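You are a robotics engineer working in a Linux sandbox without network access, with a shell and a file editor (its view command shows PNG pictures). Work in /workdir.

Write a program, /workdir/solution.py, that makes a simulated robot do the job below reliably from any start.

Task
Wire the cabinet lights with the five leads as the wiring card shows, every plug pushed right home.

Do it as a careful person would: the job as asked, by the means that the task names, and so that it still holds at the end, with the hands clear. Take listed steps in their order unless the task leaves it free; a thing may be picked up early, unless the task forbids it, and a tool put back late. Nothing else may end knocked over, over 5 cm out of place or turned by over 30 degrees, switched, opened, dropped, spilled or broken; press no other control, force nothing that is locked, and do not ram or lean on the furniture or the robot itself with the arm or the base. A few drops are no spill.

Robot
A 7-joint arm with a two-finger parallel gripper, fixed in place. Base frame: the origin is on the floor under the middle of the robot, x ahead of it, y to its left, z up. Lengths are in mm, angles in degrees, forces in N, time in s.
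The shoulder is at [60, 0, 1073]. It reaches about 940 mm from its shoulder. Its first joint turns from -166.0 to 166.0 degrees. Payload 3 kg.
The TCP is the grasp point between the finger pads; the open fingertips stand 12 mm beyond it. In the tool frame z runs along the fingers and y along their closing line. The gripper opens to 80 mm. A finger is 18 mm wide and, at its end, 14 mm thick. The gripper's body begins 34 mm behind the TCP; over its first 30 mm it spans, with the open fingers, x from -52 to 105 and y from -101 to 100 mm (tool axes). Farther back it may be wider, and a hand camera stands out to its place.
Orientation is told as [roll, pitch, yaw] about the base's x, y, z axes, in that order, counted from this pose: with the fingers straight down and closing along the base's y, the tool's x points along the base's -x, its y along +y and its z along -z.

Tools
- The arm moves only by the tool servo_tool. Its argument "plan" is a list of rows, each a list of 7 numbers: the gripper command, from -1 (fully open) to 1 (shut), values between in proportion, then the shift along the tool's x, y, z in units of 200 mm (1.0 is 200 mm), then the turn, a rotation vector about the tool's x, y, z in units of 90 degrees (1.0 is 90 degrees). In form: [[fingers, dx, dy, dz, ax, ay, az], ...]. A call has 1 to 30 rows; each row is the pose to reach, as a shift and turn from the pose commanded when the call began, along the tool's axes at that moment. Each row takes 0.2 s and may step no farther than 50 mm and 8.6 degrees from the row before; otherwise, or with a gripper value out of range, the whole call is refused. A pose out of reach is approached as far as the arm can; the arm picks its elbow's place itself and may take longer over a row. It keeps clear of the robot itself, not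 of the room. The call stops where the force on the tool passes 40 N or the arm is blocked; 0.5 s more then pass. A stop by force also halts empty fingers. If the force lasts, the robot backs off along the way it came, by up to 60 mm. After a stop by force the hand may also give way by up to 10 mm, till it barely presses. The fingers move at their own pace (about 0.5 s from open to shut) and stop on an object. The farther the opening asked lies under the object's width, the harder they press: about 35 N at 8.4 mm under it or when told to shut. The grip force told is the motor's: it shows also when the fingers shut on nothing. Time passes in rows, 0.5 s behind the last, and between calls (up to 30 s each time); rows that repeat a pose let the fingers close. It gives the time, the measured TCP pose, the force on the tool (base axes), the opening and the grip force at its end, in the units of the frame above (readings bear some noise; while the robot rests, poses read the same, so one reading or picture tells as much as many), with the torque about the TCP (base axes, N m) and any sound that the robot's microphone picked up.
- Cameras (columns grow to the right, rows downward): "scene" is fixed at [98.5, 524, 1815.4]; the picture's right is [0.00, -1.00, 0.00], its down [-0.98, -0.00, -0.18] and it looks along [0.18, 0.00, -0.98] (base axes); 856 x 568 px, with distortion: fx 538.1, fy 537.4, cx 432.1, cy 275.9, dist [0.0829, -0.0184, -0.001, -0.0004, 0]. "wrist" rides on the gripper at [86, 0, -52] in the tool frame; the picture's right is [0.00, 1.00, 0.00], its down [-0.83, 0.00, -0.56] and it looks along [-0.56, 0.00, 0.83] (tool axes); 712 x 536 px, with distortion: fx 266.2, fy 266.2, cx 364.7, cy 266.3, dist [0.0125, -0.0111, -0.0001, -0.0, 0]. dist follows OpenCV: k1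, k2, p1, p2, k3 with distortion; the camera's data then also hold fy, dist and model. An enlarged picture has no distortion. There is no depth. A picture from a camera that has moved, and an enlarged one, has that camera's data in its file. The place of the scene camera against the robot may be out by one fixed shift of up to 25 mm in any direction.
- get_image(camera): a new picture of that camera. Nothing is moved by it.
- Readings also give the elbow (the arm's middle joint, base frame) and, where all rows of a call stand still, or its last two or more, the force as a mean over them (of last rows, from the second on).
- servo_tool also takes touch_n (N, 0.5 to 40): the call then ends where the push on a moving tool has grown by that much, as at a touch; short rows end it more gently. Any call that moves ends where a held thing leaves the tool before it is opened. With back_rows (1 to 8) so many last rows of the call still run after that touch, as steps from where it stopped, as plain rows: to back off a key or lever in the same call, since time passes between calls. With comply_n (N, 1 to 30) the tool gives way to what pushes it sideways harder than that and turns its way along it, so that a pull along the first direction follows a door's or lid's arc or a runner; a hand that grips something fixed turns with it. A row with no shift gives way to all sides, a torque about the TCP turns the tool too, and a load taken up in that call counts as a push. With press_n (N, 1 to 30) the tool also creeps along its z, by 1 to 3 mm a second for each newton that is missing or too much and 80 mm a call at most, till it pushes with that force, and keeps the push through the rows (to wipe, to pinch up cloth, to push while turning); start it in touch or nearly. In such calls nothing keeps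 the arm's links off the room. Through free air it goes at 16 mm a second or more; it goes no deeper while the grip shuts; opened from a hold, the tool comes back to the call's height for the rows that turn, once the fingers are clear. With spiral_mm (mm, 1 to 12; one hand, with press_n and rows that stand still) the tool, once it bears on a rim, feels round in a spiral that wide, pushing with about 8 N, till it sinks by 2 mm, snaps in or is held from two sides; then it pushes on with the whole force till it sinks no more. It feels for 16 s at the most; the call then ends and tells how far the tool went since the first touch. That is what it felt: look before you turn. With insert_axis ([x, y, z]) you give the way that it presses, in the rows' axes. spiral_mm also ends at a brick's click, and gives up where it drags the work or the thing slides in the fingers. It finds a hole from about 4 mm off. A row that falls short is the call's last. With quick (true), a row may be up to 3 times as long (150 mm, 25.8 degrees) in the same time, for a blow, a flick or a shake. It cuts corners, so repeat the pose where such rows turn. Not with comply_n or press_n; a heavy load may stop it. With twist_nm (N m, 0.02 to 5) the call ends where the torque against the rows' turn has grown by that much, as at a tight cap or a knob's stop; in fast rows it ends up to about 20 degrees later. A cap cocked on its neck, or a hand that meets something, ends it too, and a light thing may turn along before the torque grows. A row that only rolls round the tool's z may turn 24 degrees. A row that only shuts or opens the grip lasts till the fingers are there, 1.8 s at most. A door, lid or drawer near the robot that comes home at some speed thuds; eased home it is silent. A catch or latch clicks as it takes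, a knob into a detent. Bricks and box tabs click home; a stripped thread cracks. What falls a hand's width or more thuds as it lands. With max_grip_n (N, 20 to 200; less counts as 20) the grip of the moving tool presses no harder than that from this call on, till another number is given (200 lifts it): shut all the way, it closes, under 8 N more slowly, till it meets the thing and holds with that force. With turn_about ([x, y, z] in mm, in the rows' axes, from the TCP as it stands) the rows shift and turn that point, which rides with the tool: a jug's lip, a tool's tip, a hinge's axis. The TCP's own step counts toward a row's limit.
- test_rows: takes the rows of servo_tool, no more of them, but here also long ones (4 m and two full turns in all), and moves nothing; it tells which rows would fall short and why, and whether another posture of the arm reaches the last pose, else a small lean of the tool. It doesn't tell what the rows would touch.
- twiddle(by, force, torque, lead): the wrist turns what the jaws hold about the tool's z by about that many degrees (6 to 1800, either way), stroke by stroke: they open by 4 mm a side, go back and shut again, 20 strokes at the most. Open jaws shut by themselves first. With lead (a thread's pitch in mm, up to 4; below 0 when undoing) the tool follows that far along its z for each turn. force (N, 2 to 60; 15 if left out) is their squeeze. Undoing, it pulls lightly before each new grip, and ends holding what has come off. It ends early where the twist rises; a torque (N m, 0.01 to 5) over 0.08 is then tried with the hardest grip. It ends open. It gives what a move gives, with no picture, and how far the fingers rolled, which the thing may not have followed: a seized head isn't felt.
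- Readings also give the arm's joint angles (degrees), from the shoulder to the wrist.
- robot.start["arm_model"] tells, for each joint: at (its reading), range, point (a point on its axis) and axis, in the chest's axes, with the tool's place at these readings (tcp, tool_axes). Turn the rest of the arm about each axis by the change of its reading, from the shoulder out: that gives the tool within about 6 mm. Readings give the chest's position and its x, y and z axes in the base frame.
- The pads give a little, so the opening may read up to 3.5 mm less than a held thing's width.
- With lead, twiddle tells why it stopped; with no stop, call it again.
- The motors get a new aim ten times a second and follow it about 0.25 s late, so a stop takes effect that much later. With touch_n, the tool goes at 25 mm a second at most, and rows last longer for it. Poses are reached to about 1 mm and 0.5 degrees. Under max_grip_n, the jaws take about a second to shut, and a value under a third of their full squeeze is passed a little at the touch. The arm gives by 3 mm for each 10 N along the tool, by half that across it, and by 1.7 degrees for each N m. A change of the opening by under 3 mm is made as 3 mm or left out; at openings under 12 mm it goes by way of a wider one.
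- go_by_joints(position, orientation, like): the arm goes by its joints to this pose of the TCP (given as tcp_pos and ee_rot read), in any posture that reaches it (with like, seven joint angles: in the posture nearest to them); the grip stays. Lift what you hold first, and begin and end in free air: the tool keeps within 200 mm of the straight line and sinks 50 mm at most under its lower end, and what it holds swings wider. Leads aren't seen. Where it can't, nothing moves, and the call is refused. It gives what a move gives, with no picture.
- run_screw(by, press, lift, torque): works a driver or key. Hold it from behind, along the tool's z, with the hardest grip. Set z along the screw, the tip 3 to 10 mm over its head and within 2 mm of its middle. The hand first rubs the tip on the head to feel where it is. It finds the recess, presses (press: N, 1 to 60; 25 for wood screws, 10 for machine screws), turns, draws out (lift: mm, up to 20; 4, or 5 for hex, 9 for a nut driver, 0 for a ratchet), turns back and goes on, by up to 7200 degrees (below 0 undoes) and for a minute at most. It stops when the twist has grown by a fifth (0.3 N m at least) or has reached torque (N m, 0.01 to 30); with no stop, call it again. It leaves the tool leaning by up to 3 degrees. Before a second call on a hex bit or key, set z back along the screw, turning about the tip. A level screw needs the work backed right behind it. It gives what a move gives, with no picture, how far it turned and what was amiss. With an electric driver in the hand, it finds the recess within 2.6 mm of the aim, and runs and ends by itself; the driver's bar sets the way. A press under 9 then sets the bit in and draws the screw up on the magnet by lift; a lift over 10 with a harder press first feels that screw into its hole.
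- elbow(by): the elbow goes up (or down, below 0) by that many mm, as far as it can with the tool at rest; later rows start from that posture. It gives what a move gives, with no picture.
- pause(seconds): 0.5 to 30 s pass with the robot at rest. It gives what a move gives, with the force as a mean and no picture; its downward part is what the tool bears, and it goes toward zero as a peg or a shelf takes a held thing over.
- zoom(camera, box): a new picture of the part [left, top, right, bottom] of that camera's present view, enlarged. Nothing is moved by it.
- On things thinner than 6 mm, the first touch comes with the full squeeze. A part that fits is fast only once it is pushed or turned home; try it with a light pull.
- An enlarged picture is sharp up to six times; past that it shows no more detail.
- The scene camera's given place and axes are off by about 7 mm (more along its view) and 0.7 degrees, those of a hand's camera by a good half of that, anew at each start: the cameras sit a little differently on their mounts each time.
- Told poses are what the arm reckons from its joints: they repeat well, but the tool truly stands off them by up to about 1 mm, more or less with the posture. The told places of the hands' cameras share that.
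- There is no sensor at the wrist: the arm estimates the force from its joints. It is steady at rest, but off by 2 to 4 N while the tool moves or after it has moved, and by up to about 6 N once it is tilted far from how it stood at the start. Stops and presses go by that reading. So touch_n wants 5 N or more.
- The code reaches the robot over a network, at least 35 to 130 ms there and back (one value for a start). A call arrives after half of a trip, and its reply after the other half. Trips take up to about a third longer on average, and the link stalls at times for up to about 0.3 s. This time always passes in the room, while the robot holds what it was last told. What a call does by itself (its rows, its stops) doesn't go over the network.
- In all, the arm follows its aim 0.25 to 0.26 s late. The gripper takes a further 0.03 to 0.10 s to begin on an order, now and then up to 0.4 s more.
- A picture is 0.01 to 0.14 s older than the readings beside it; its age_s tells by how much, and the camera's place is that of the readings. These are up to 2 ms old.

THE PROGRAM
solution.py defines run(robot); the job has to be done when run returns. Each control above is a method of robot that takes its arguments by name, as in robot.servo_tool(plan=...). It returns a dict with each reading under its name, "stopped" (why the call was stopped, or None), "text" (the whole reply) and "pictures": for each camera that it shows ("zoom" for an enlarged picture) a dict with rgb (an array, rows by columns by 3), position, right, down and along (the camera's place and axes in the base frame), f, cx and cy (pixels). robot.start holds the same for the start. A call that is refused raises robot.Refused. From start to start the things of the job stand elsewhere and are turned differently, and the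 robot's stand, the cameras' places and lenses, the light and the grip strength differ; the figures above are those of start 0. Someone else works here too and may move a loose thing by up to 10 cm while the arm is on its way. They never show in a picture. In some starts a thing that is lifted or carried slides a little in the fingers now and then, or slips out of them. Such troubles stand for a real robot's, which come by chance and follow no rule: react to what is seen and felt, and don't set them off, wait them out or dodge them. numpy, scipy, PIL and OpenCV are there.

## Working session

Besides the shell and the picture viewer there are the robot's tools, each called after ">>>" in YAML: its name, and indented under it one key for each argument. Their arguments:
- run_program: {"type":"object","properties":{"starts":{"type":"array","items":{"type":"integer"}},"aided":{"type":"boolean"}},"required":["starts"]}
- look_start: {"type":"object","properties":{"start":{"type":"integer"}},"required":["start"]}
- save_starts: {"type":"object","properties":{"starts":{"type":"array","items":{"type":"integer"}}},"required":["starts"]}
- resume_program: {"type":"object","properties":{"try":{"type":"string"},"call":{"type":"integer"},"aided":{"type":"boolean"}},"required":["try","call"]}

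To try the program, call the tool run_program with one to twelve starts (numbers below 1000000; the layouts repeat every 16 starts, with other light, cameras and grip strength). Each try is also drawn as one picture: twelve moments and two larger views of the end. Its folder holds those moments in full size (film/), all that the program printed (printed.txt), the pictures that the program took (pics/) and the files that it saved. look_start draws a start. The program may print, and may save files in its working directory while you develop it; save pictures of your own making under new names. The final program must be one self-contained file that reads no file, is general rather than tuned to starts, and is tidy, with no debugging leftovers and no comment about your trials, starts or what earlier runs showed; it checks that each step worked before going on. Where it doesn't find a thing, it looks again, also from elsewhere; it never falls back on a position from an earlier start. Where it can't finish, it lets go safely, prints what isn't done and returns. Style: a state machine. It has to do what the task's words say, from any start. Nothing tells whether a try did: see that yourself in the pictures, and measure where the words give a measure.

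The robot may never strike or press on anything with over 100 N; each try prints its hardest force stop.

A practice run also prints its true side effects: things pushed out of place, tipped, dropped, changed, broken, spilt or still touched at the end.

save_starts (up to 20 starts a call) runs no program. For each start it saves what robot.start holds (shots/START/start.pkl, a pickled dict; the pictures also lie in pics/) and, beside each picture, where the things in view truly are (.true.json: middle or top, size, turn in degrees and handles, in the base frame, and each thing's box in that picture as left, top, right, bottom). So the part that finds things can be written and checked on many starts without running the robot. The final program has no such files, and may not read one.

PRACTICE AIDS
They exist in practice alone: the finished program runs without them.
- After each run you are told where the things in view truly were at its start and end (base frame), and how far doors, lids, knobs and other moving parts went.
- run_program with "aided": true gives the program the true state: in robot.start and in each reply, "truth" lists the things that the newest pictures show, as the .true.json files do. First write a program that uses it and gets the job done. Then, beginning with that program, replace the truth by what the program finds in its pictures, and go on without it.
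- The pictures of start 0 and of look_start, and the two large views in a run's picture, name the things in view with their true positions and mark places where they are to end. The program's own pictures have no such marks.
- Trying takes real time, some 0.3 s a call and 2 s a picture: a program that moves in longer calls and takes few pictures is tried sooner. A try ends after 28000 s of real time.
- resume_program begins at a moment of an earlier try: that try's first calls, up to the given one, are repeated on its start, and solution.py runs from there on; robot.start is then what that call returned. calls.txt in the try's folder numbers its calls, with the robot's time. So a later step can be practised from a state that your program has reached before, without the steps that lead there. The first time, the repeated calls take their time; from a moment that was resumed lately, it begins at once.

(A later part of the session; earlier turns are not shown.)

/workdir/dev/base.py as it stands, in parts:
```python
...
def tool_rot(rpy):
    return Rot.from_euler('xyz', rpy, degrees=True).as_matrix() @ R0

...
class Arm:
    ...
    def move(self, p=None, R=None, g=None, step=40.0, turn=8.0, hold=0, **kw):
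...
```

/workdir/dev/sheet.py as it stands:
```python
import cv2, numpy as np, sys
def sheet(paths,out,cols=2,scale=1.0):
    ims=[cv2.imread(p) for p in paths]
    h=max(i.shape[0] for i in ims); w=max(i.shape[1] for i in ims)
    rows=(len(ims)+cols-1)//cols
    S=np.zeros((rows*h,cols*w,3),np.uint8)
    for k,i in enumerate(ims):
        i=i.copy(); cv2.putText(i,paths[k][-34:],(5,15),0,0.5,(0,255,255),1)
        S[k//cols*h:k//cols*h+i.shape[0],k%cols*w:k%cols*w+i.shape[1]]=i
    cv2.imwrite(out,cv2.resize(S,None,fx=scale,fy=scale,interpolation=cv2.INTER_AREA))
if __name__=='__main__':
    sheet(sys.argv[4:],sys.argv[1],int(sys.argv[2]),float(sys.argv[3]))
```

```bash
cd /workdir; cat runs/004_start0/printed.txt | head -12; P=runs/004_start0/pics; ls $P/*.png; python3 dev/sheet.py dev/a.png 3 0.75 $(ls $P/*.png | tail -n +3)
```

```text
over {'stopped': None, 'clock': 2.4, 'tcp_pos': [134.2, 739.6, 853.8], 'ee_rot': [-0.1, 0.0, -33.7], 'wrist_force': [-0.2, -1.3, 1.6], 'moment': [0.08, 0.03, -0.04], 'gripper_width': 32.5, 'finger_force': 0.0} []
over {'stopped': None, 'clock': 3.6, 'tcp_pos': [134.3, 740.2, 768.9], 'ee_rot': [0.0, 0.0, -34.2], 'wrist_force': [0.0, 0.1, 0.9], 'moment': [-0.05, -0.03, 0.0], 'gripper_width': 32.5, 'finger_force': 0.0} []
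down {'stopped': None, 'clock': 4.6, 'tcp_pos': [133.9, 739.2, 753.3], 'ee_rot': [0.0, 0.0, -34.2], 'wrist_force': [0.4, -1.0, 1.1], 'moment': [0.11, 0.1, 0.11], 'gripper_width': 32.5, 'finger_force': 0.1} []
grip {'stopped': None, 'clock': 6.2, 'tcp_pos': [133.9, 739.0, 753.2], 'ee_rot': [0.0, 0.0, -34.2], 'wrist_force': [0.4, -1.0, 0.7], 'moment': [0.1, 0.1, 0.1], 'gripper_width': 13.3, 'finger_force': 35.2} []
lift {'stopped': None, 'clock': 7.5, 'tcp_pos': [134.1, 738.7, 798.2], 'ee_rot': [-0.1, -0.1, -34.1], 'wrist_force': [-0.3, -0.6, -0.2], 'moment': [0.07, -0.02, -0.07], 'gripper_width': 13.3, 'finger_force': 34.9} []
carry {'stopped': None, 'clock': 10.2, 'tcp_pos': [231.3, 648.3, 798.0], 'ee_rot': [0.2, 0.1, 45.0], 'wrist_force': [-0.8, -0.8, -0.1], 'moment': [-0.02, 0.08, 0.09], 'gripper_width': 13.3, 'finger_force': 34.8} []
pre {'stopped': None, 'clock': 11.4, 'tcp_pos': [250.9, 668.5, 780.0], 'ee_rot': [0.2, 0.0, 45.0], 'wrist_force': [-0.7, -1.0, 0.5], 'moment': [0.02, -0.09, 0.06], 'gripper_width': 13.3, 'finger_force': 35.0} []
in 28 {'stopped': None, 'clock': 12.7, 'tcp_pos': [253.9, 671.3, 779.6], 'ee_rot': [0.1, 0.0, 45.1], 'wrist_force': [-1.1, -1.8, 0.4], 'moment': [0.06, -0.14, 0.09], 'gripper_width': 13.3, 'finger_force': 35.2} []
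in 26 {'stopped': None, 'clock': 13.9, 'tcp_pos': [255.2, 672.7, 779.5], 'ee_rot': [0.1, 0.1, 45.0], 'wrist_force': [-0.4, -2.6, -1.0], 'moment': [0.06, -0.06, 0.13], 'gripper_width': 13.3, 'finger_force': 34.2} []
in 24 {'stopped': None, 'clock': 15.0, 'tcp_pos': [256.1, 673.4, 779.3], 'ee_rot': [0.1, 0.2, 45.1], 'wrist_force': [-2.0, -3.8, -1.5], 'moment': [0.02, -0.05, 0.08], 'gripper_width': 13.3, 'finger_force': 34.8} []
in 22 {'stopped': None, 'clock': 16.4, 'tcp_pos': [257.3, 674.7, 779.4], 'ee_rot': [0.1, 0.2, 45.1], 'wrist_force': [-2.9, -5.4, -1.2], 'moment': [-0.05, 0.0, 0.02], 'gripper_width': 13.3, 'finger_force': 35.0} []
in 20 {'stopped': None, 'clock': 17.6, 'tcp_pos': [257.8, 675.5, 779.4], 'ee_rot': [0.1, 0.2, 45.0], 'wrist_force': [-4.0, -7.5, -0.4], 'moment': [0.0, -0.02, 0.02], 'gripper_width': 13.3, 'finger_force': 35.0} []
runs/004_start0/pics/000_scene.png
runs/004_start0/pics/000_wrist.png
runs/004_start0/pics/004_zoom.png
runs/004_start0/pics/007_zoom.png
runs/004_start0/pics/009_zoom.png
runs/004_start0/pics/011_wrist.png
runs/004_start0/pics/012_zoom.png
runs/004_start0/pics/015_zoom.png
runs/004_start0/pics/019_zoom.png
runs/004_start0/pics/023_zoom.png
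runs/004_start0/pics/027_zoom.png
runs/004_start0/pics/031_scene.png
```

View /workdir/dev/a.png

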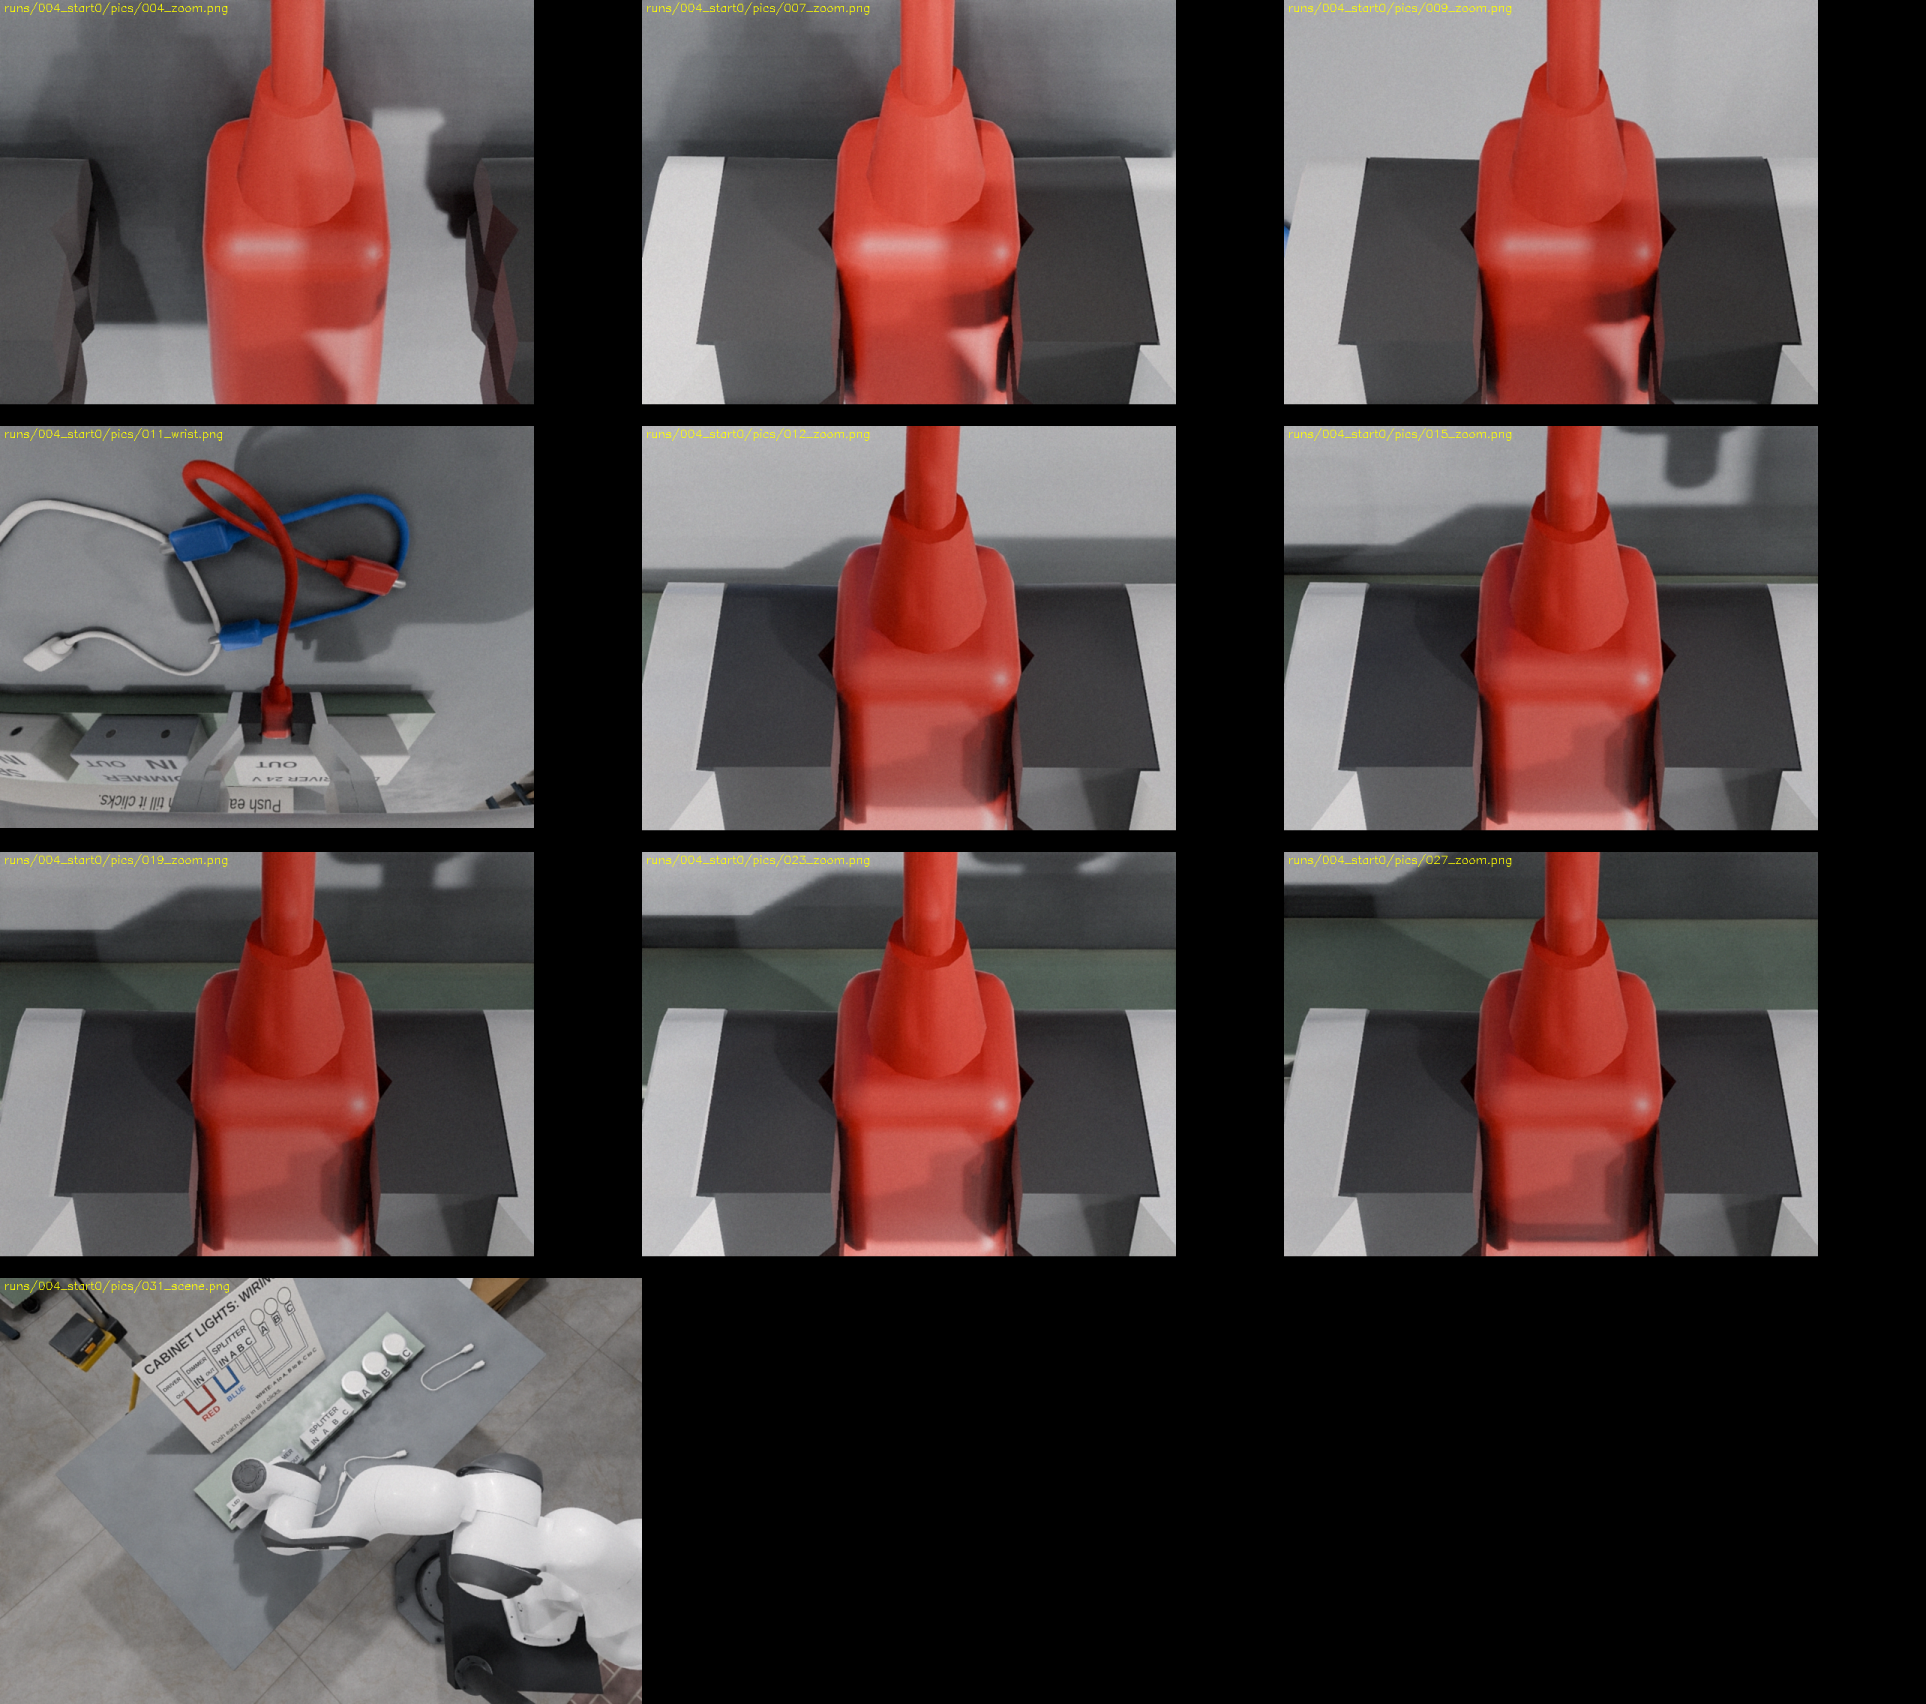

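```bash
cd /workdir; cat dev/base.py > solution.py; cat >> solution.py <<'E'

def G(w): return 1 - w / 40.0

def run(robot):
    a = Arm(robot)
    yaw = 45.2
    n = np.array([math.cos(math.radians(yaw)), math.sin(math.radians(yaw)), 0]); u = np.array([n[1], -n[0], 0])
    Z = np.array([0, 0, 1.0])
    S = np.array([273.5, 691.5, 773.0])
    B = np.array([u, n, Z])
    known = set(robot.start) | {'mean force', "joints allow a turn about the tool's z of"}
    def show(tag, r):
        print(tag, r['stopped'], r['clock'], (B @ (r['tcp_pos'] - S)).round(1), r['ee_rot'], 'F', (B @ r['wrist_force']).round(1), r['gripper_width'], {k: v for k, v in r.items() if k not in known})
    R = tool_rot([0, 0, yaw])
    py = -34
    d = np.array([math.cos(math.radians(py)), math.sin(math.radians(py)), 0])
    P = np.array([135, 739, 757.0]) - d * 1
    a.move(P + Z * 60, tool_rot([0, 0, py]), g=G(32))
    show('down', a.move(P, step=15))
    show('grip', a.move(P, g=1, hold=3))
    robot.zoom(camera='wrist', box=[295, 310, 435, 430])
    show('lift', a.move(P + Z * 30, step=20))
    show('carry', a.move(S - n * 60 + Z * 15 + u * 60, R, step=25))
    show('carry', a.move(S - n * 40 + Z * 10, R, step=25))
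    robot.get_image(camera='wrist')
    for du, dz in [(0, 0), (1.5, 0), (-1.5, 0), (0, 1.5), (0, -1.5), (2.5, 0), (-2.5, 0), (0, 2.5), (0, -2.5), (3.5, 0), (-3.5, 0), (0, 3.5), (0, -3.5)]:
        o = S + u * du + Z * (10 + dz)
        a.move(o - n * 32, R)
        r = a.move(o - n * 14, R, step=2, touch_n=9)
        show(f'try {du} {dz}', r)
        show('  back', a.move(o - n * 32, R, step=6))
    robot.zoom(camera='wrist', box=[295, 310, 435, 430])
    o = S + Z * 10
    a.move(o - n * 32, R)
    r = a.move(o - n * 8, R, step=2, touch_n=30)
    print(r['text'])
    show('home', r)
    r = a.move(hold=2, g=G(28))
    show('open', r)
    robot.zoom(camera='wrist', box=[295, 310, 435, 430])
    a.move(a.p + Z * 40)
    robot.get_image(camera='wrist')
    a.move(a.p + Z * 100)
    robot.get_image(camera='wrist')
E
```

```text
(no output)
```

>>> run_program:
  starts: [0]

```text
start 0: the program ran to its end; ended at 69 s after 56 calls; force stops 0; side effects: none; picture: runs/005_start0/film.png
truly, at the start (base frame, mm): red lead middle [67.0, 750.0, 743.0]; red plug middle [135.0, 739.0, 747.0], turned -124.0 degrees; red plug middle [103.0, 691.0, 747.0], turned -124.0 degrees; blue lead middle [169.0, 633.0, 743.0]; blue plug middle [238.0, 624.0, 747.0], turned -122.0 degrees; blue plug middle [207.0, 575.0, 747.0], turned -122.0 degrees; white lead middle [270.0, 565.0, 743.0]; white plug middle [344.0, 541.0, 747.0], turned -108.0 degrees; white plug middle [327.0, 486.0, 747.0], turned -108.0 degrees; white lead middle [353.0, 415.0, 743.0]; white plug middle [394.0, 327.0, 747.0], turned -164.0 degrees; white plug middle [338.0, 311.0, 747.0], turned -164.0 degrees; white lead middle [630.0, 201.0, 743.0]; white plug middle [703.0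, 130.0, 747.0], turned -151.0 degrees; white plug middle [653.0, 102.0, 747.0], turned -151.0 degrees
truly, at the end (base frame, mm): red lead middle [196.0, 615.0, 756.0]; red plug middle [263.0, 680.0, 773.0], turned -45.0 degrees; red plug middle [213.0, 528.0, 747.0], turned -148.0 degrees; blue lead middle [169.0, 633.0, 743.0]; blue plug middle [238.0, 624.0, 747.0], turned -122.0 degrees; blue plug middle [207.0, 575.0, 747.0], turned -122.0 degrees; white lead middle [270.0, 565.0, 743.0]; white plug middle [344.0, 541.0, 747.0], turned -108.0 degrees; white plug middle [327.0, 486.0, 747.0], turned -108.0 degrees; white lead middle [353.0, 415.0, 743.0]; white plug middle [394.0, 327.0, 747.0], turned -164.0 degrees; white lead middle [630.0, 201.0, 743.0]; white plug middle [703.0, 130.0, 747.0], turned -151.0 degrees; white plug middle [653.0, 102.0, 747.0], turned -151.0 degrees; wiring card middle [605.0, 753.0, 873.0], turned -48.0 degrees
, 45.4] F [-0.1  0.6 -0.6] 12.9 {}
try 3.5 0 stopped in row 8: the force on the tool changed by as much as was asked; the commanded pose now lies on the row's line, as far along as the tool got 48.3 [  0.8 -21.9  10.7] [0.4, 0.0, 45.8] F [-2.2  0.6  2. ] 12.9 {'stopped in row 8': "the force on the tool changed by as much as was asked; the commanded pose now lies on the row's line, as far along as the tool got"}
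  back None 49.3 [  6.3 -33.2   9.5] [-0.2, -0.2, 44.6] F [0.4 0.4 0.9] 12.9 {}
try -3.5 0 stopped in row 8: the force on the tool changed by as much as was asked; the commanded pose now lies on the row's line, as far along as the tool got 52.2 [  0.1 -24.1  10.5] [-0.3, -0.1, 44.4] F [2.6 1.3 2.9] 12.9 {'stopped in row 8': "the force on the tool changed by as much as was asked; the commanded pose now lies on the row's line, as far along as the tool got"}
  back None 53.2 [ -4.8 -32.4   8.5] [0.1, 0.2, 45.5] F [ 0.9 -0.8  0.4] 12.9 {}
try 0 3.5 stopped in row 7: the force on the tool changed by as much as was asked; the commanded pose now lies on the row's line, as far along as the tool got 55.9 [  0.4 -24.7  10.8] [0.0, 0.3, 45.3] F [ 2.8 -1.3 -0.8] 12.9 {'stopped in row 7': "the force on the tool changed by as much as was asked; the commanded pose now lies on the row's line, as far along as the tool got"}
  back None 56.9 [ -1.7 -31.   14.6] [0.1, 0.2, 45.5] F [ 0.5 -0.6 -0.2] 12.9 {}
try 0 -3.5 stopped in row 7: the force on the tool changed by as much as was asked; the commanded pose now lies on the row's line, as far along as the tool got 59.6 [ -1.5 -25.3   6.7] [0.0, 0.5, 45.5] F [-0.  -0.6 -0.5] 12.9 {'stopped in row 7': "the force on the tool changed by as much as was asked; the commanded pose now lies on the row's line, as far along as the tool got"}
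  back None 60.6 [  0.2 -31.5   7.4] [0.0, -0.4, 45.0] F [-0.6  0.4  0.2] 12.9 {}
clock: 64.5
tcp_pos: [262.3, 679.9, 783.4]
ee_rot: [-0.3, 0.2, 45.1]
wrist_force: [-13.3, -23.9, 6.5]
moment: [0.03, -0.33, -0.01]
gripper_width: 12.9
finger_force: 35.0
joint angles: [67.2, 51.1, 7.6, 85.1, -8.7, 44.7, 33.1]
elbow: [165.0, 278.0, 1208.0]
joints allow a turn about the tool's z of: [110.0, -260.0]
chest position: [-0.2, -0.5, 1073.0]
chest axes: [[1.0, 0.0, 0.0003], [0.0, 1.0, 0.0006], [-0.0003, -0.0006, 1.0]]
heard: snap
home None 64.5 [  0.2 -16.1  10.4] [-0.3, 0.2, 45.1] F [  7.4 -26.3   6.5] 12.9 {'heard': 'snap'}
open None 66.3 [  0.2 -15.8  10.1] [-0.3, 0.2, 45.1] F [ 0.5 -0.9  1.1] 28.0 {}
```

```bash
cd /workdir; D=$(ls -d runs/* | tail -1); cat $D/printed.txt; python3 dev/sheet.py dev/a.png 3 0.85 $(ls $D/pics/*.png | tail -n +3)
```

```text
down None 4.1 [-132.1  -63.5  -15.5] [0.1, -0.1, -34.0] F [ 0.8 -0.7  0.5] 32.5 {}
grip None 5.7 [-132.2  -63.7  -15.6] [0.1, -0.1, -34.0] F [ 0.7 -0.3  0.6] 12.9 {}
lift None 6.8 [-132.3  -64.2   13.7] [0.1, -0.1, -34.0] F [ 0.4 -0.9 -1. ] 12.9 {}
carry None 9.4 [ 59.9 -60.   15.5] [0.0, -0.1, 44.9] F [-0.4  0.3 -0.5] 12.9 {}
carry None 10.6 [  0.2 -40.   10.4] [-0.1, -0.1, 45.3] F [ 0.4 -0.7 -0.5] 12.9 {}
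try 0 0 stopped in row 8: the force on the tool changed by as much as was asked; the commanded pose now lies on the row's line, as far along as the tool got 13.6 [  0.5 -21.4  10.3] [0.0, -0.1, 45.3] F [ 0.1 -0.8  1. ] 12.9 {'stopped in row 8': "the force on the tool changed by as much as was asked; the commanded pose now lies on the row's line, as far along as the tool got"}
  back None 14.6 [ -0.4 -32.7  10. ] [-0.1, -0.1, 45.4] F [-0.1  0.3 -0.1] 12.9 {}
try 1.5 0 stopped in row 8: the force on the tool changed by as much as was asked; the commanded pose now lies on the row's line, as far along as the tool got 17.6 [  0.7 -22.1  10.3] [0.0, -0.1, 45.4] F [-0.4  0.9  0.5] 12.9 {'stopped in row 8': "the force on the tool changed by as much as was asked; the commanded pose now lies on the row's line, as far along as the tool got"}
  back None 18.6 [  1.9 -32.    9.4] [0.0, -0.1, 44.9] F [ 0.8 -0.3  1.2] 12.9 {}
try -1.5 0 stopped in row 6: the force on the tool changed by as much as was asked; the commanded pose now lies on the row's line, as far along as the tool got 21.1 [  0.4 -25.2  10.3] [0.0, -0.2, 44.8] F [ 1.4 -0.9  2.1] 12.9 {'stopped in row 6': "the force on the tool changed by as much as was asked; the commanded pose now lies on the row's line, as far along as the tool got"}
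  back None 22.1 [ -2.6 -32.7   8.7] [0.0, 0.5, 45.3] F [-0.6  0.6  0.1] 12.9 {}
try 0 1.5 stopped in row 8: the force on the tool changed by as much as was asked; the commanded pose now lies on the row's line, as far along as the tool got 25.1 [  0.5 -22.2  10.6] [-0.1, 0.5, 45.1] F [1.4 1.4 0.4] 12.9 {'stopped in row 8': "the force on the tool changed by as much as was asked; the commanded pose now lies on the row's line, as far along as the tool got"}
  back None 26.0 [ -2.3 -32.6  12. ] [0.0, -0.1, 45.6] F [ 0.4  0.5 -0.1] 12.9 {}
try 0 -1.5 stopped in row 7: the force on the tool changed by as much as was asked; the commanded pose now lies on the row's line, as far along as the tool got 28.8 [ -2.1 -25.5   8.8] [0.0, -0.1, 45.5] F [ 0.1 -1.8  0.2] 12.9 {'stopped in row 7': "the force on the tool changed by as much as was asked; the commanded pose now lies on the row's line, as far along as the tool got"}
  back None 29.7 [  0.2 -32.    8.2] [0.0, -0.1, 45.1] F [-0.1 -0.3  0.5] 12.9 {}
try 2.5 0 stopped in row 8: the force on the tool changed by as much as was asked; the commanded pose now lies on the row's line, as far along as the tool got 32.8 [  0.6 -21.9  10.4] [0.2, 0.0, 45.3] F [-2.1  0.3 -0.3] 12.9 {'stopped in row 8': "the force on the tool changed by as much as was asked; the commanded pose now lies on the row's line, as far along as the tool got"}
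  back None 33.8 [  4.7 -32.5   9.6] [0.1, 0.0, 45.2] F [-0.1  0.6  0.3] 12.9 {}
try -2.5 0 stopped in row 8: the force on the tool changed by as much as was asked; the commanded pose now lies on the row's line, as far along as the tool got 36.8 [  0.3 -22.1  10.1] [0.0, 0.0, 45.0] F [2.1 1.  0.2] 12.9 {'stopped in row 8': "the force on the tool changed by as much as was asked; the commanded pose now lies on the row's line, as far along as the tool got"}
  back None 37.8 [ -3.2 -32.8   8.6] [0.0, 0.0, 45.1] F [-0.3  0.3  0.4] 12.9 {}
try 0 2.5 stopped in row 7: the force on the tool changed by as much as was asked; the commanded pose now lies on the row's line, as far along as the tool got 40.6 [  0.3 -25.2  11. ] [-0.1, 0.2, 45.0] F [ 1.5 -1.1 -0.4] 12.9 {'stopped in row 7': "the force on the tool changed by as much as was asked; the commanded pose now lies on the row's line, as far along as the tool got"}
  back None 41.5 [ -0.7 -31.2  13.6] [-0.1, -0.5, 45.5] F [ 0.   0.  -1.1] 12.9 {}
try 0 -2.5 stopped in row 7: the force on the tool changed by as much as was asked; the commanded pose now lies on the row's line, as far along as the tool got 44.3 [ -0.7 -25.1   8.4] [-0.2, -0.3, 45.4] F [-0.3 -0.8  0.3] 12.9 {'stopped in row 7': "the force on the tool changed by as much as was asked; the commanded pose now lies on the row's line, as far along as the tool got"}
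  back None 45.3 [ -0.6 -31.7   7.3] [0.2, 0.1, 45.4] F [-0.1  0.6 -0.6] 12.9 {}
try 3.5 0 stopped in row 8: the force on the tool changed by as much as was asked; the commanded pose now lies on the row's line, as far along as the tool got 48.3 [  0.8 -21.9  10.7] [0.4, 0.0, 45.8] F [-2.2  0.6  2. ] 12.9 {'stopped in row 8': "the force on the tool changed by as much as was asked; the commanded pose now lies on the row's line, as far along as the tool got"}
  back None 49.3 [  6.3 -33.2   9.5] [-0.2, -0.2, 44.6] F [0.4 0.4 0.9] 12.9 {}
try -3.5 0 stopped in row 8: the force on the tool changed by as much as was asked; the commanded pose now lies on the row's line, as far along as the tool got 52.2 [  0.1 -24.1  10.5] [-0.3, -0.1, 44.4] F [2.6 1.3 2.9] 12.9 {'stopped in row 8': "the force on the tool changed by as much as was asked; the commanded pose now lies on the row's line, as far along as the tool got"}
  back None 53.2 [ -4.8 -32.4   8.5] [0.1, 0.2, 45.5] F [ 0.9 -0.8  0.4] 12.9 {}
try 0 3.5 stopped in row 7: the force on the tool changed by as much as was asked; the commanded pose now lies on the row's line, as far along as the tool got 55.9 [  0.4 -24.7  10.8] [0.0, 0.3, 45.3] F [ 2.8 -1.3 -0.8] 12.9 {'stopped in row 7': "the force on the tool changed by as much as was asked; the commanded pose now lies on the row's line, as far along as the tool got"}
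  back None 56.9 [ -1.7 -31.   14.6] [0.1, 0.2, 45.5] F [ 0.5 -0.6 -0.2] 12.9 {}
try 0 -3.5 stopped in row 7: the force on the tool changed by as much as was asked; the commanded pose now lies on the row's line, as far along as the tool got 59.6 [ -1.5 -25.3   6.7] [0.0, 0.5, 45.5] F [-0.  -0.6 -0.5] 12.9 {'stopped in row 7': "the force on the tool changed by as much as was asked; the commanded pose now lies on the row's line, as far along as the tool got"}
  back None 60.6 [  0.2 -31.5   7.4] [0.0, -0.4, 45.0] F [-0.6  0.4  0.2] 12.9 {}
clock: 64.5
tcp_pos: [262.3, 679.9, 783.4]
ee_rot: [-0.3, 0.2, 45.1]
wrist_force: [-13.3, -23.9, 6.5]
moment: [0.03, -0.33, -0.01]
gripper_width: 12.9
finger_force: 35.0
joint angles: [67.2, 51.1, 7.6, 85.1, -8.7, 44.7, 33.1]
elbow: [165.0, 278.0, 1208.0]
joints allow a turn about the tool's z of: [110.0, -260.0]
chest position: [-0.2, -0.5, 1073.0]
chest axes: [[1.0, 0.0, 0.0003], [0.0, 1.0, 0.0006], [-0.0003, -0.0006, 1.0]]
heard: snap
home None 64.5 [  0.2 -16.1  10.4] [-0.3, 0.2, 45.1] F [  7.4 -26.3   6.5] 12.9 {'heard': 'snap'}
open None 66.3 [  0.2 -15.8  10.1] [-0.3, 0.2, 45.1] F [ 0.5 -0.9  1.1] 28.0 {}
```

View /workdir/dev/a.png

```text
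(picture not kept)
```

```bash
cd /workdir; cat dev/base.py > solution.py; cat >> solution.py <<'E'

CAM = np.array([86.0, 0, -52])
def run(robot):
    a = Arm(robot)
    yaw = 45.2
    n = np.array([math.cos(math.radians(yaw)), math.sin(math.radians(yaw)), 0]); u = np.array([n[1], -n[0], 0])
    Z = np.array([0, 0, 1.0])
    S = np.array([273.5, 691.5, 773.0])
    def look(T, yaw, pitch, dist, half):
        R = tool_rot([0, pitch, yaw])
        along = R @ np.array([-0.56, 0, 0.828])
        r = a.move(T - along * dist - R @ CAM, R, hold=1)
        print(r['tcp_pos'], r['ee_rot'], r['joint angles'], r['stopped'])
        if half: robot.zoom(camera='wrist', box=[365 - half * 4 // 3, 266 - half, 365 + half * 4 // 3, 266 + half])
        else: robot.get_image(camera='wrist')
    P = np.array([103, 691, 747.0])
    look(P, 56, 34, 160, 45)
    look(P, 56, 0, 150, 45)
    look(P, 56, -25, 180, 45)
    look(P, -34, 0, 150, 45)
    look(P, 100, 0, 150, 45)
    look(P, 146, 0, 150, 45)
    for uu in (30, 250, 470):
        for (dy, pi) in ((0, -25), (30, 0), (-30, 0), (0, 25)):
            look(S + u * uu + Z * 10, yaw + dy, pi, 230, 130)
    for tgt in ([835, 257, 757], [888, 281, 757], [798, 182, 757]):
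        d = a.R.T @ (np.array(tgt) - a.p); w = Rot.from_matrix(a.R.T @ tool_rot([0, 0, -66])).as_rotvec(degrees=True)
        r = robot.test_rows(plan=[[-1, *map(float, d / 200), *map(float, w / 90)]])
        print({k: v for k, v in r.items() if k != 'pictures'})
E
```

```text
(no output)
```

>>> run_program:
  starts: [0]

```text
start 0: the program ran to its end; ended at 45 s after 39 calls; force stops 0; side effects: none; picture: runs/006_start0/film.png
truly, at the start (base frame, mm): red lead middle [67.0, 750.0, 743.0]; red plug middle [135.0, 739.0, 747.0], turned -124.0 degrees; red plug middle [103.0, 691.0, 747.0], turned -124.0 degrees; blue lead middle [169.0, 633.0, 743.0]; blue plug middle [238.0, 624.0, 747.0], turned -122.0 degrees; blue plug middle [207.0, 575.0, 747.0], turned -122.0 degrees; white lead middle [270.0, 565.0, 743.0]; white plug middle [344.0, 541.0, 747.0], turned -108.0 degrees; white plug middle [327.0, 486.0, 747.0], turned -108.0 degrees; white lead middle [353.0, 415.0, 743.0]; white plug middle [394.0, 327.0, 747.0], turned -164.0 degrees; white plug middle [338.0, 311.0, 747.0], turned -164.0 degrees; white lead middle [630.0, 201.0, 743.0]; white plug middle [703.0, 130.0, 747.0], turned -151.0 degrees; white plug middle [653.0, 102.0, 747.0], turned -151.0 degrees
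truly, at the end (base frame, mm): red lead middle [67.0, 750.0, 743.0]; red plug middle [135.0, 739.0, 747.0], turned -124.0 degrees; red plug middle [103.0, 691.0, 747.0], turned -124.0 degrees; blue lead middle [169.0, 633.0, 743.0]; blue plug middle [238.0, 624.0, 747.0], turned -122.0 degrees; blue plug middle [207.0, 575.0, 747.0], turned -122.0 degrees; white lead middle [270.0, 565.0, 743.0]; white plug middle [344.0, 541.0, 747.0], turned -108.0 degrees; white plug middle [327.0, 486.0, 747.0], turned -108.0 degrees; white lead middle [353.0, 415.0, 743.0]; white plug middle [394.0, 327.0, 747.0], turned -164.0 degrees; white plug middle [338.0, 311.0, 747.0], turned -164.0 degrees; white lead middle [630.0, 201.0, 743.0]; white plug middle [703.0, 130.0, 747.0], turned -151.0 degrees; white plug middle [653.0, 102.0, 747.0], turned -151.0 degrees
[115.6, 703.2, 840.2] [-1.7, 30.9, 49.7] [73.8, 79.6, 29.1, 24.6, -12.4, 105.0, 36.1] None
[90.0, 671.8, 841.1] [-1.3, -3.1, 50.7] [67.9, 40.3, 22.5, 98.9, -25.2, 43.9, 53.0] None
[53.9, 627.8, 848.0] [-1.6, -28.3, 51.9] [90.0, 28.5, 0.0, 118.4, -59.8, 21.4, 93.0] None
[90.4, 669.5, 841.3] [2.9, -1.5, -39.2] [106.1, 39.5, -20.2, 99.9, 14.5, 42.0, 118.8] None
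[88.3, 672.1, 841.4] [-3.3, -1.0, 95.0] [85.8, 37.8, 2.6, 99.4, -7.1, 41.6, -1.9] None
[87.2, 672.0, 840.9] [-3.1, 1.6, 140.9] [79.0, 38.3, 10.2, 99.4, -14.1, 42.0, -43.6] None
[199.3, 568.6, 916.3] [-0.9, -28.3, 40.4] [117.5, 18.3, -41.3, 132.9, -29.1, 13.0, 67.0] None
[257.3, 589.8, 951.0] [-2.4, -2.4, 70.2] [85.0, 19.8, -13.8, 111.8, 3.0, 46.7, -0.1] None
[229.6, 622.4, 950.3] [0.8, -3.4, 9.8] [95.4, 24.6, -22.0, 106.0, 8.3, 49.1, 60.2] None
[286.5, 642.0, 959.0] [-0.7, 21.5, 39.7] [75.3, 44.2, -11.6, 67.6, 16.6, 89.1, 22.5] None
[340.5, 399.7, 920.1] [-0.9, -28.4, 40.4] [87.1, 2.7, -40.1, 148.7, -66.6, 2.8, 73.3] None
[398.6, 421.1, 954.4] [-2.7, -2.4, 70.1] [84.1, 7.6, -32.7, 130.1, 3.6, 40.4, -20.9] None
[371.3, 453.8, 953.3] [1.0, -3.5, 10.1] [89.2, 9.5, -33.5, 128.2, 5.2, 40.9, 42.1] None
[428.6, 474.0, 962.2] [-0.9, 21.8, 39.7] [74.2, 31.3, -28.3, 92.0, 16.1, 82.6, 1.6] None
[482.2, 230.5, 923.3] [-1.0, -28.4, 40.4] [70.7, 1.7, -32.3, 149.9, 68.9, 0.8, -70.2] None
[540.0, 252.9, 957.8] [-2.3, -2.4, 70.1] [72.7, 8.9, -45.2, 129.5, 9.4, 41.2, -48.9] None
[513.1, 285.5, 957.1] [0.9, -3.1, 10.2] [79.7, 7.9, -47.6, 131.0, 8.3, 40.8, 16.2] None
[569.7, 305.3, 965.1] [-0.9, 21.6, 39.7] [64.5, 32.7, -39.5, 94.1, 14.4, 81.6, -18.7] None
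{'stopped': None, 'text': 'every row is in reach', 'every row is in reach': ''}
{'stopped': None, 'text': 'every row is in reach', 'every row is in reach': ''}
{'stopped': None, 'text': 'every row is in reach', 'every row is in reach': ''}
```

>>> save_starts:
  starts: [16,17,18,19,20,21,22,23,24,25,26,27,28,29,30,31,35,40,45,47]

```text
shots/16: start.pkl, pics/000_scene.true.json, pics/000_wrist.true.json
shots/17: start.pkl, pics/000_scene.true.json, pics/000_wrist.true.json
shots/18: start.pkl, pics/000_scene.true.json, pics/000_wrist.true.json
shots/19: start.pkl, pics/000_scene.true.json, pics/000_wrist.true.json
shots/20: start.pkl, pics/000_scene.true.json, pics/000_wrist.true.json
shots/21: start.pkl, pics/000_scene.true.json, pics/000_wrist.true.json
shots/22: start.pkl, pics/000_scene.true.json, pics/000_wrist.true.json
shots/23: start.pkl, pics/000_scene.true.json, pics/000_wrist.true.json
shots/24: start.pkl, pics/000_scene.true.json, pics/000_wrist.true.json
shots/25: start.pkl, pics/000_scene.true.json, pics/000_wrist.true.json
shots/26: start.pkl, pics/000_scene.true.json, pics/000_wrist.true.json
shots/27: start.pkl, pics/000_scene.true.json, pics/000_wrist.true.json
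shots/28: start.pkl, pics/000_scene.true.json, pics/000_wrist.true.json
shots/29: start.pkl, pics/000_scene.true.json, pics/000_wrist.true.json
shots/30: start.pkl, pics/000_scene.true.json, pics/000_wrist.true.json
shots/31: start.pkl, pics/000_scene.true.json, pics/000_wrist.true.json
shots/35: start.pkl, pics/000_scene.true.json, pics/000_wrist.true.json
shots/40: start.pkl, pics/000_scene.true.json, pics/000_wrist.true.json
shots/45: start.pkl, pics/000_scene.true.json, pics/000_wrist.true.json
shots/47: start.pkl, pics/000_scene.true.json, pics/000_wrist.true.json
```

```bash
cd /workdir; D=$(ls -d runs/* | tail -1); echo $D; python3 dev/sheet.py dev/a.png 3 0.85 $(ls $D/pics/*.png | tail -n +3 | head -6);  python3 dev/sheet.py dev/b.png 4 0.68 $(ls $D/pics/*.png | tail -n +9); ls $D/pics/*.png | xargs -n1 basename | xargs
```

```text
runs/006_start0
000_scene.png 000_wrist.png 002_zoom.png 005_zoom.png 007_zoom.png 009_zoom.png 012_zoom.png 015_zoom.png 017_zoom.png 020_zoom.png 022_zoom.png 024_zoom.png 027_zoom.png 029_zoom.png 031_zoom.png 034_zoom.png 036_zoom.png 038_zoom.png 041_zoom.png 043_zoom.png
```

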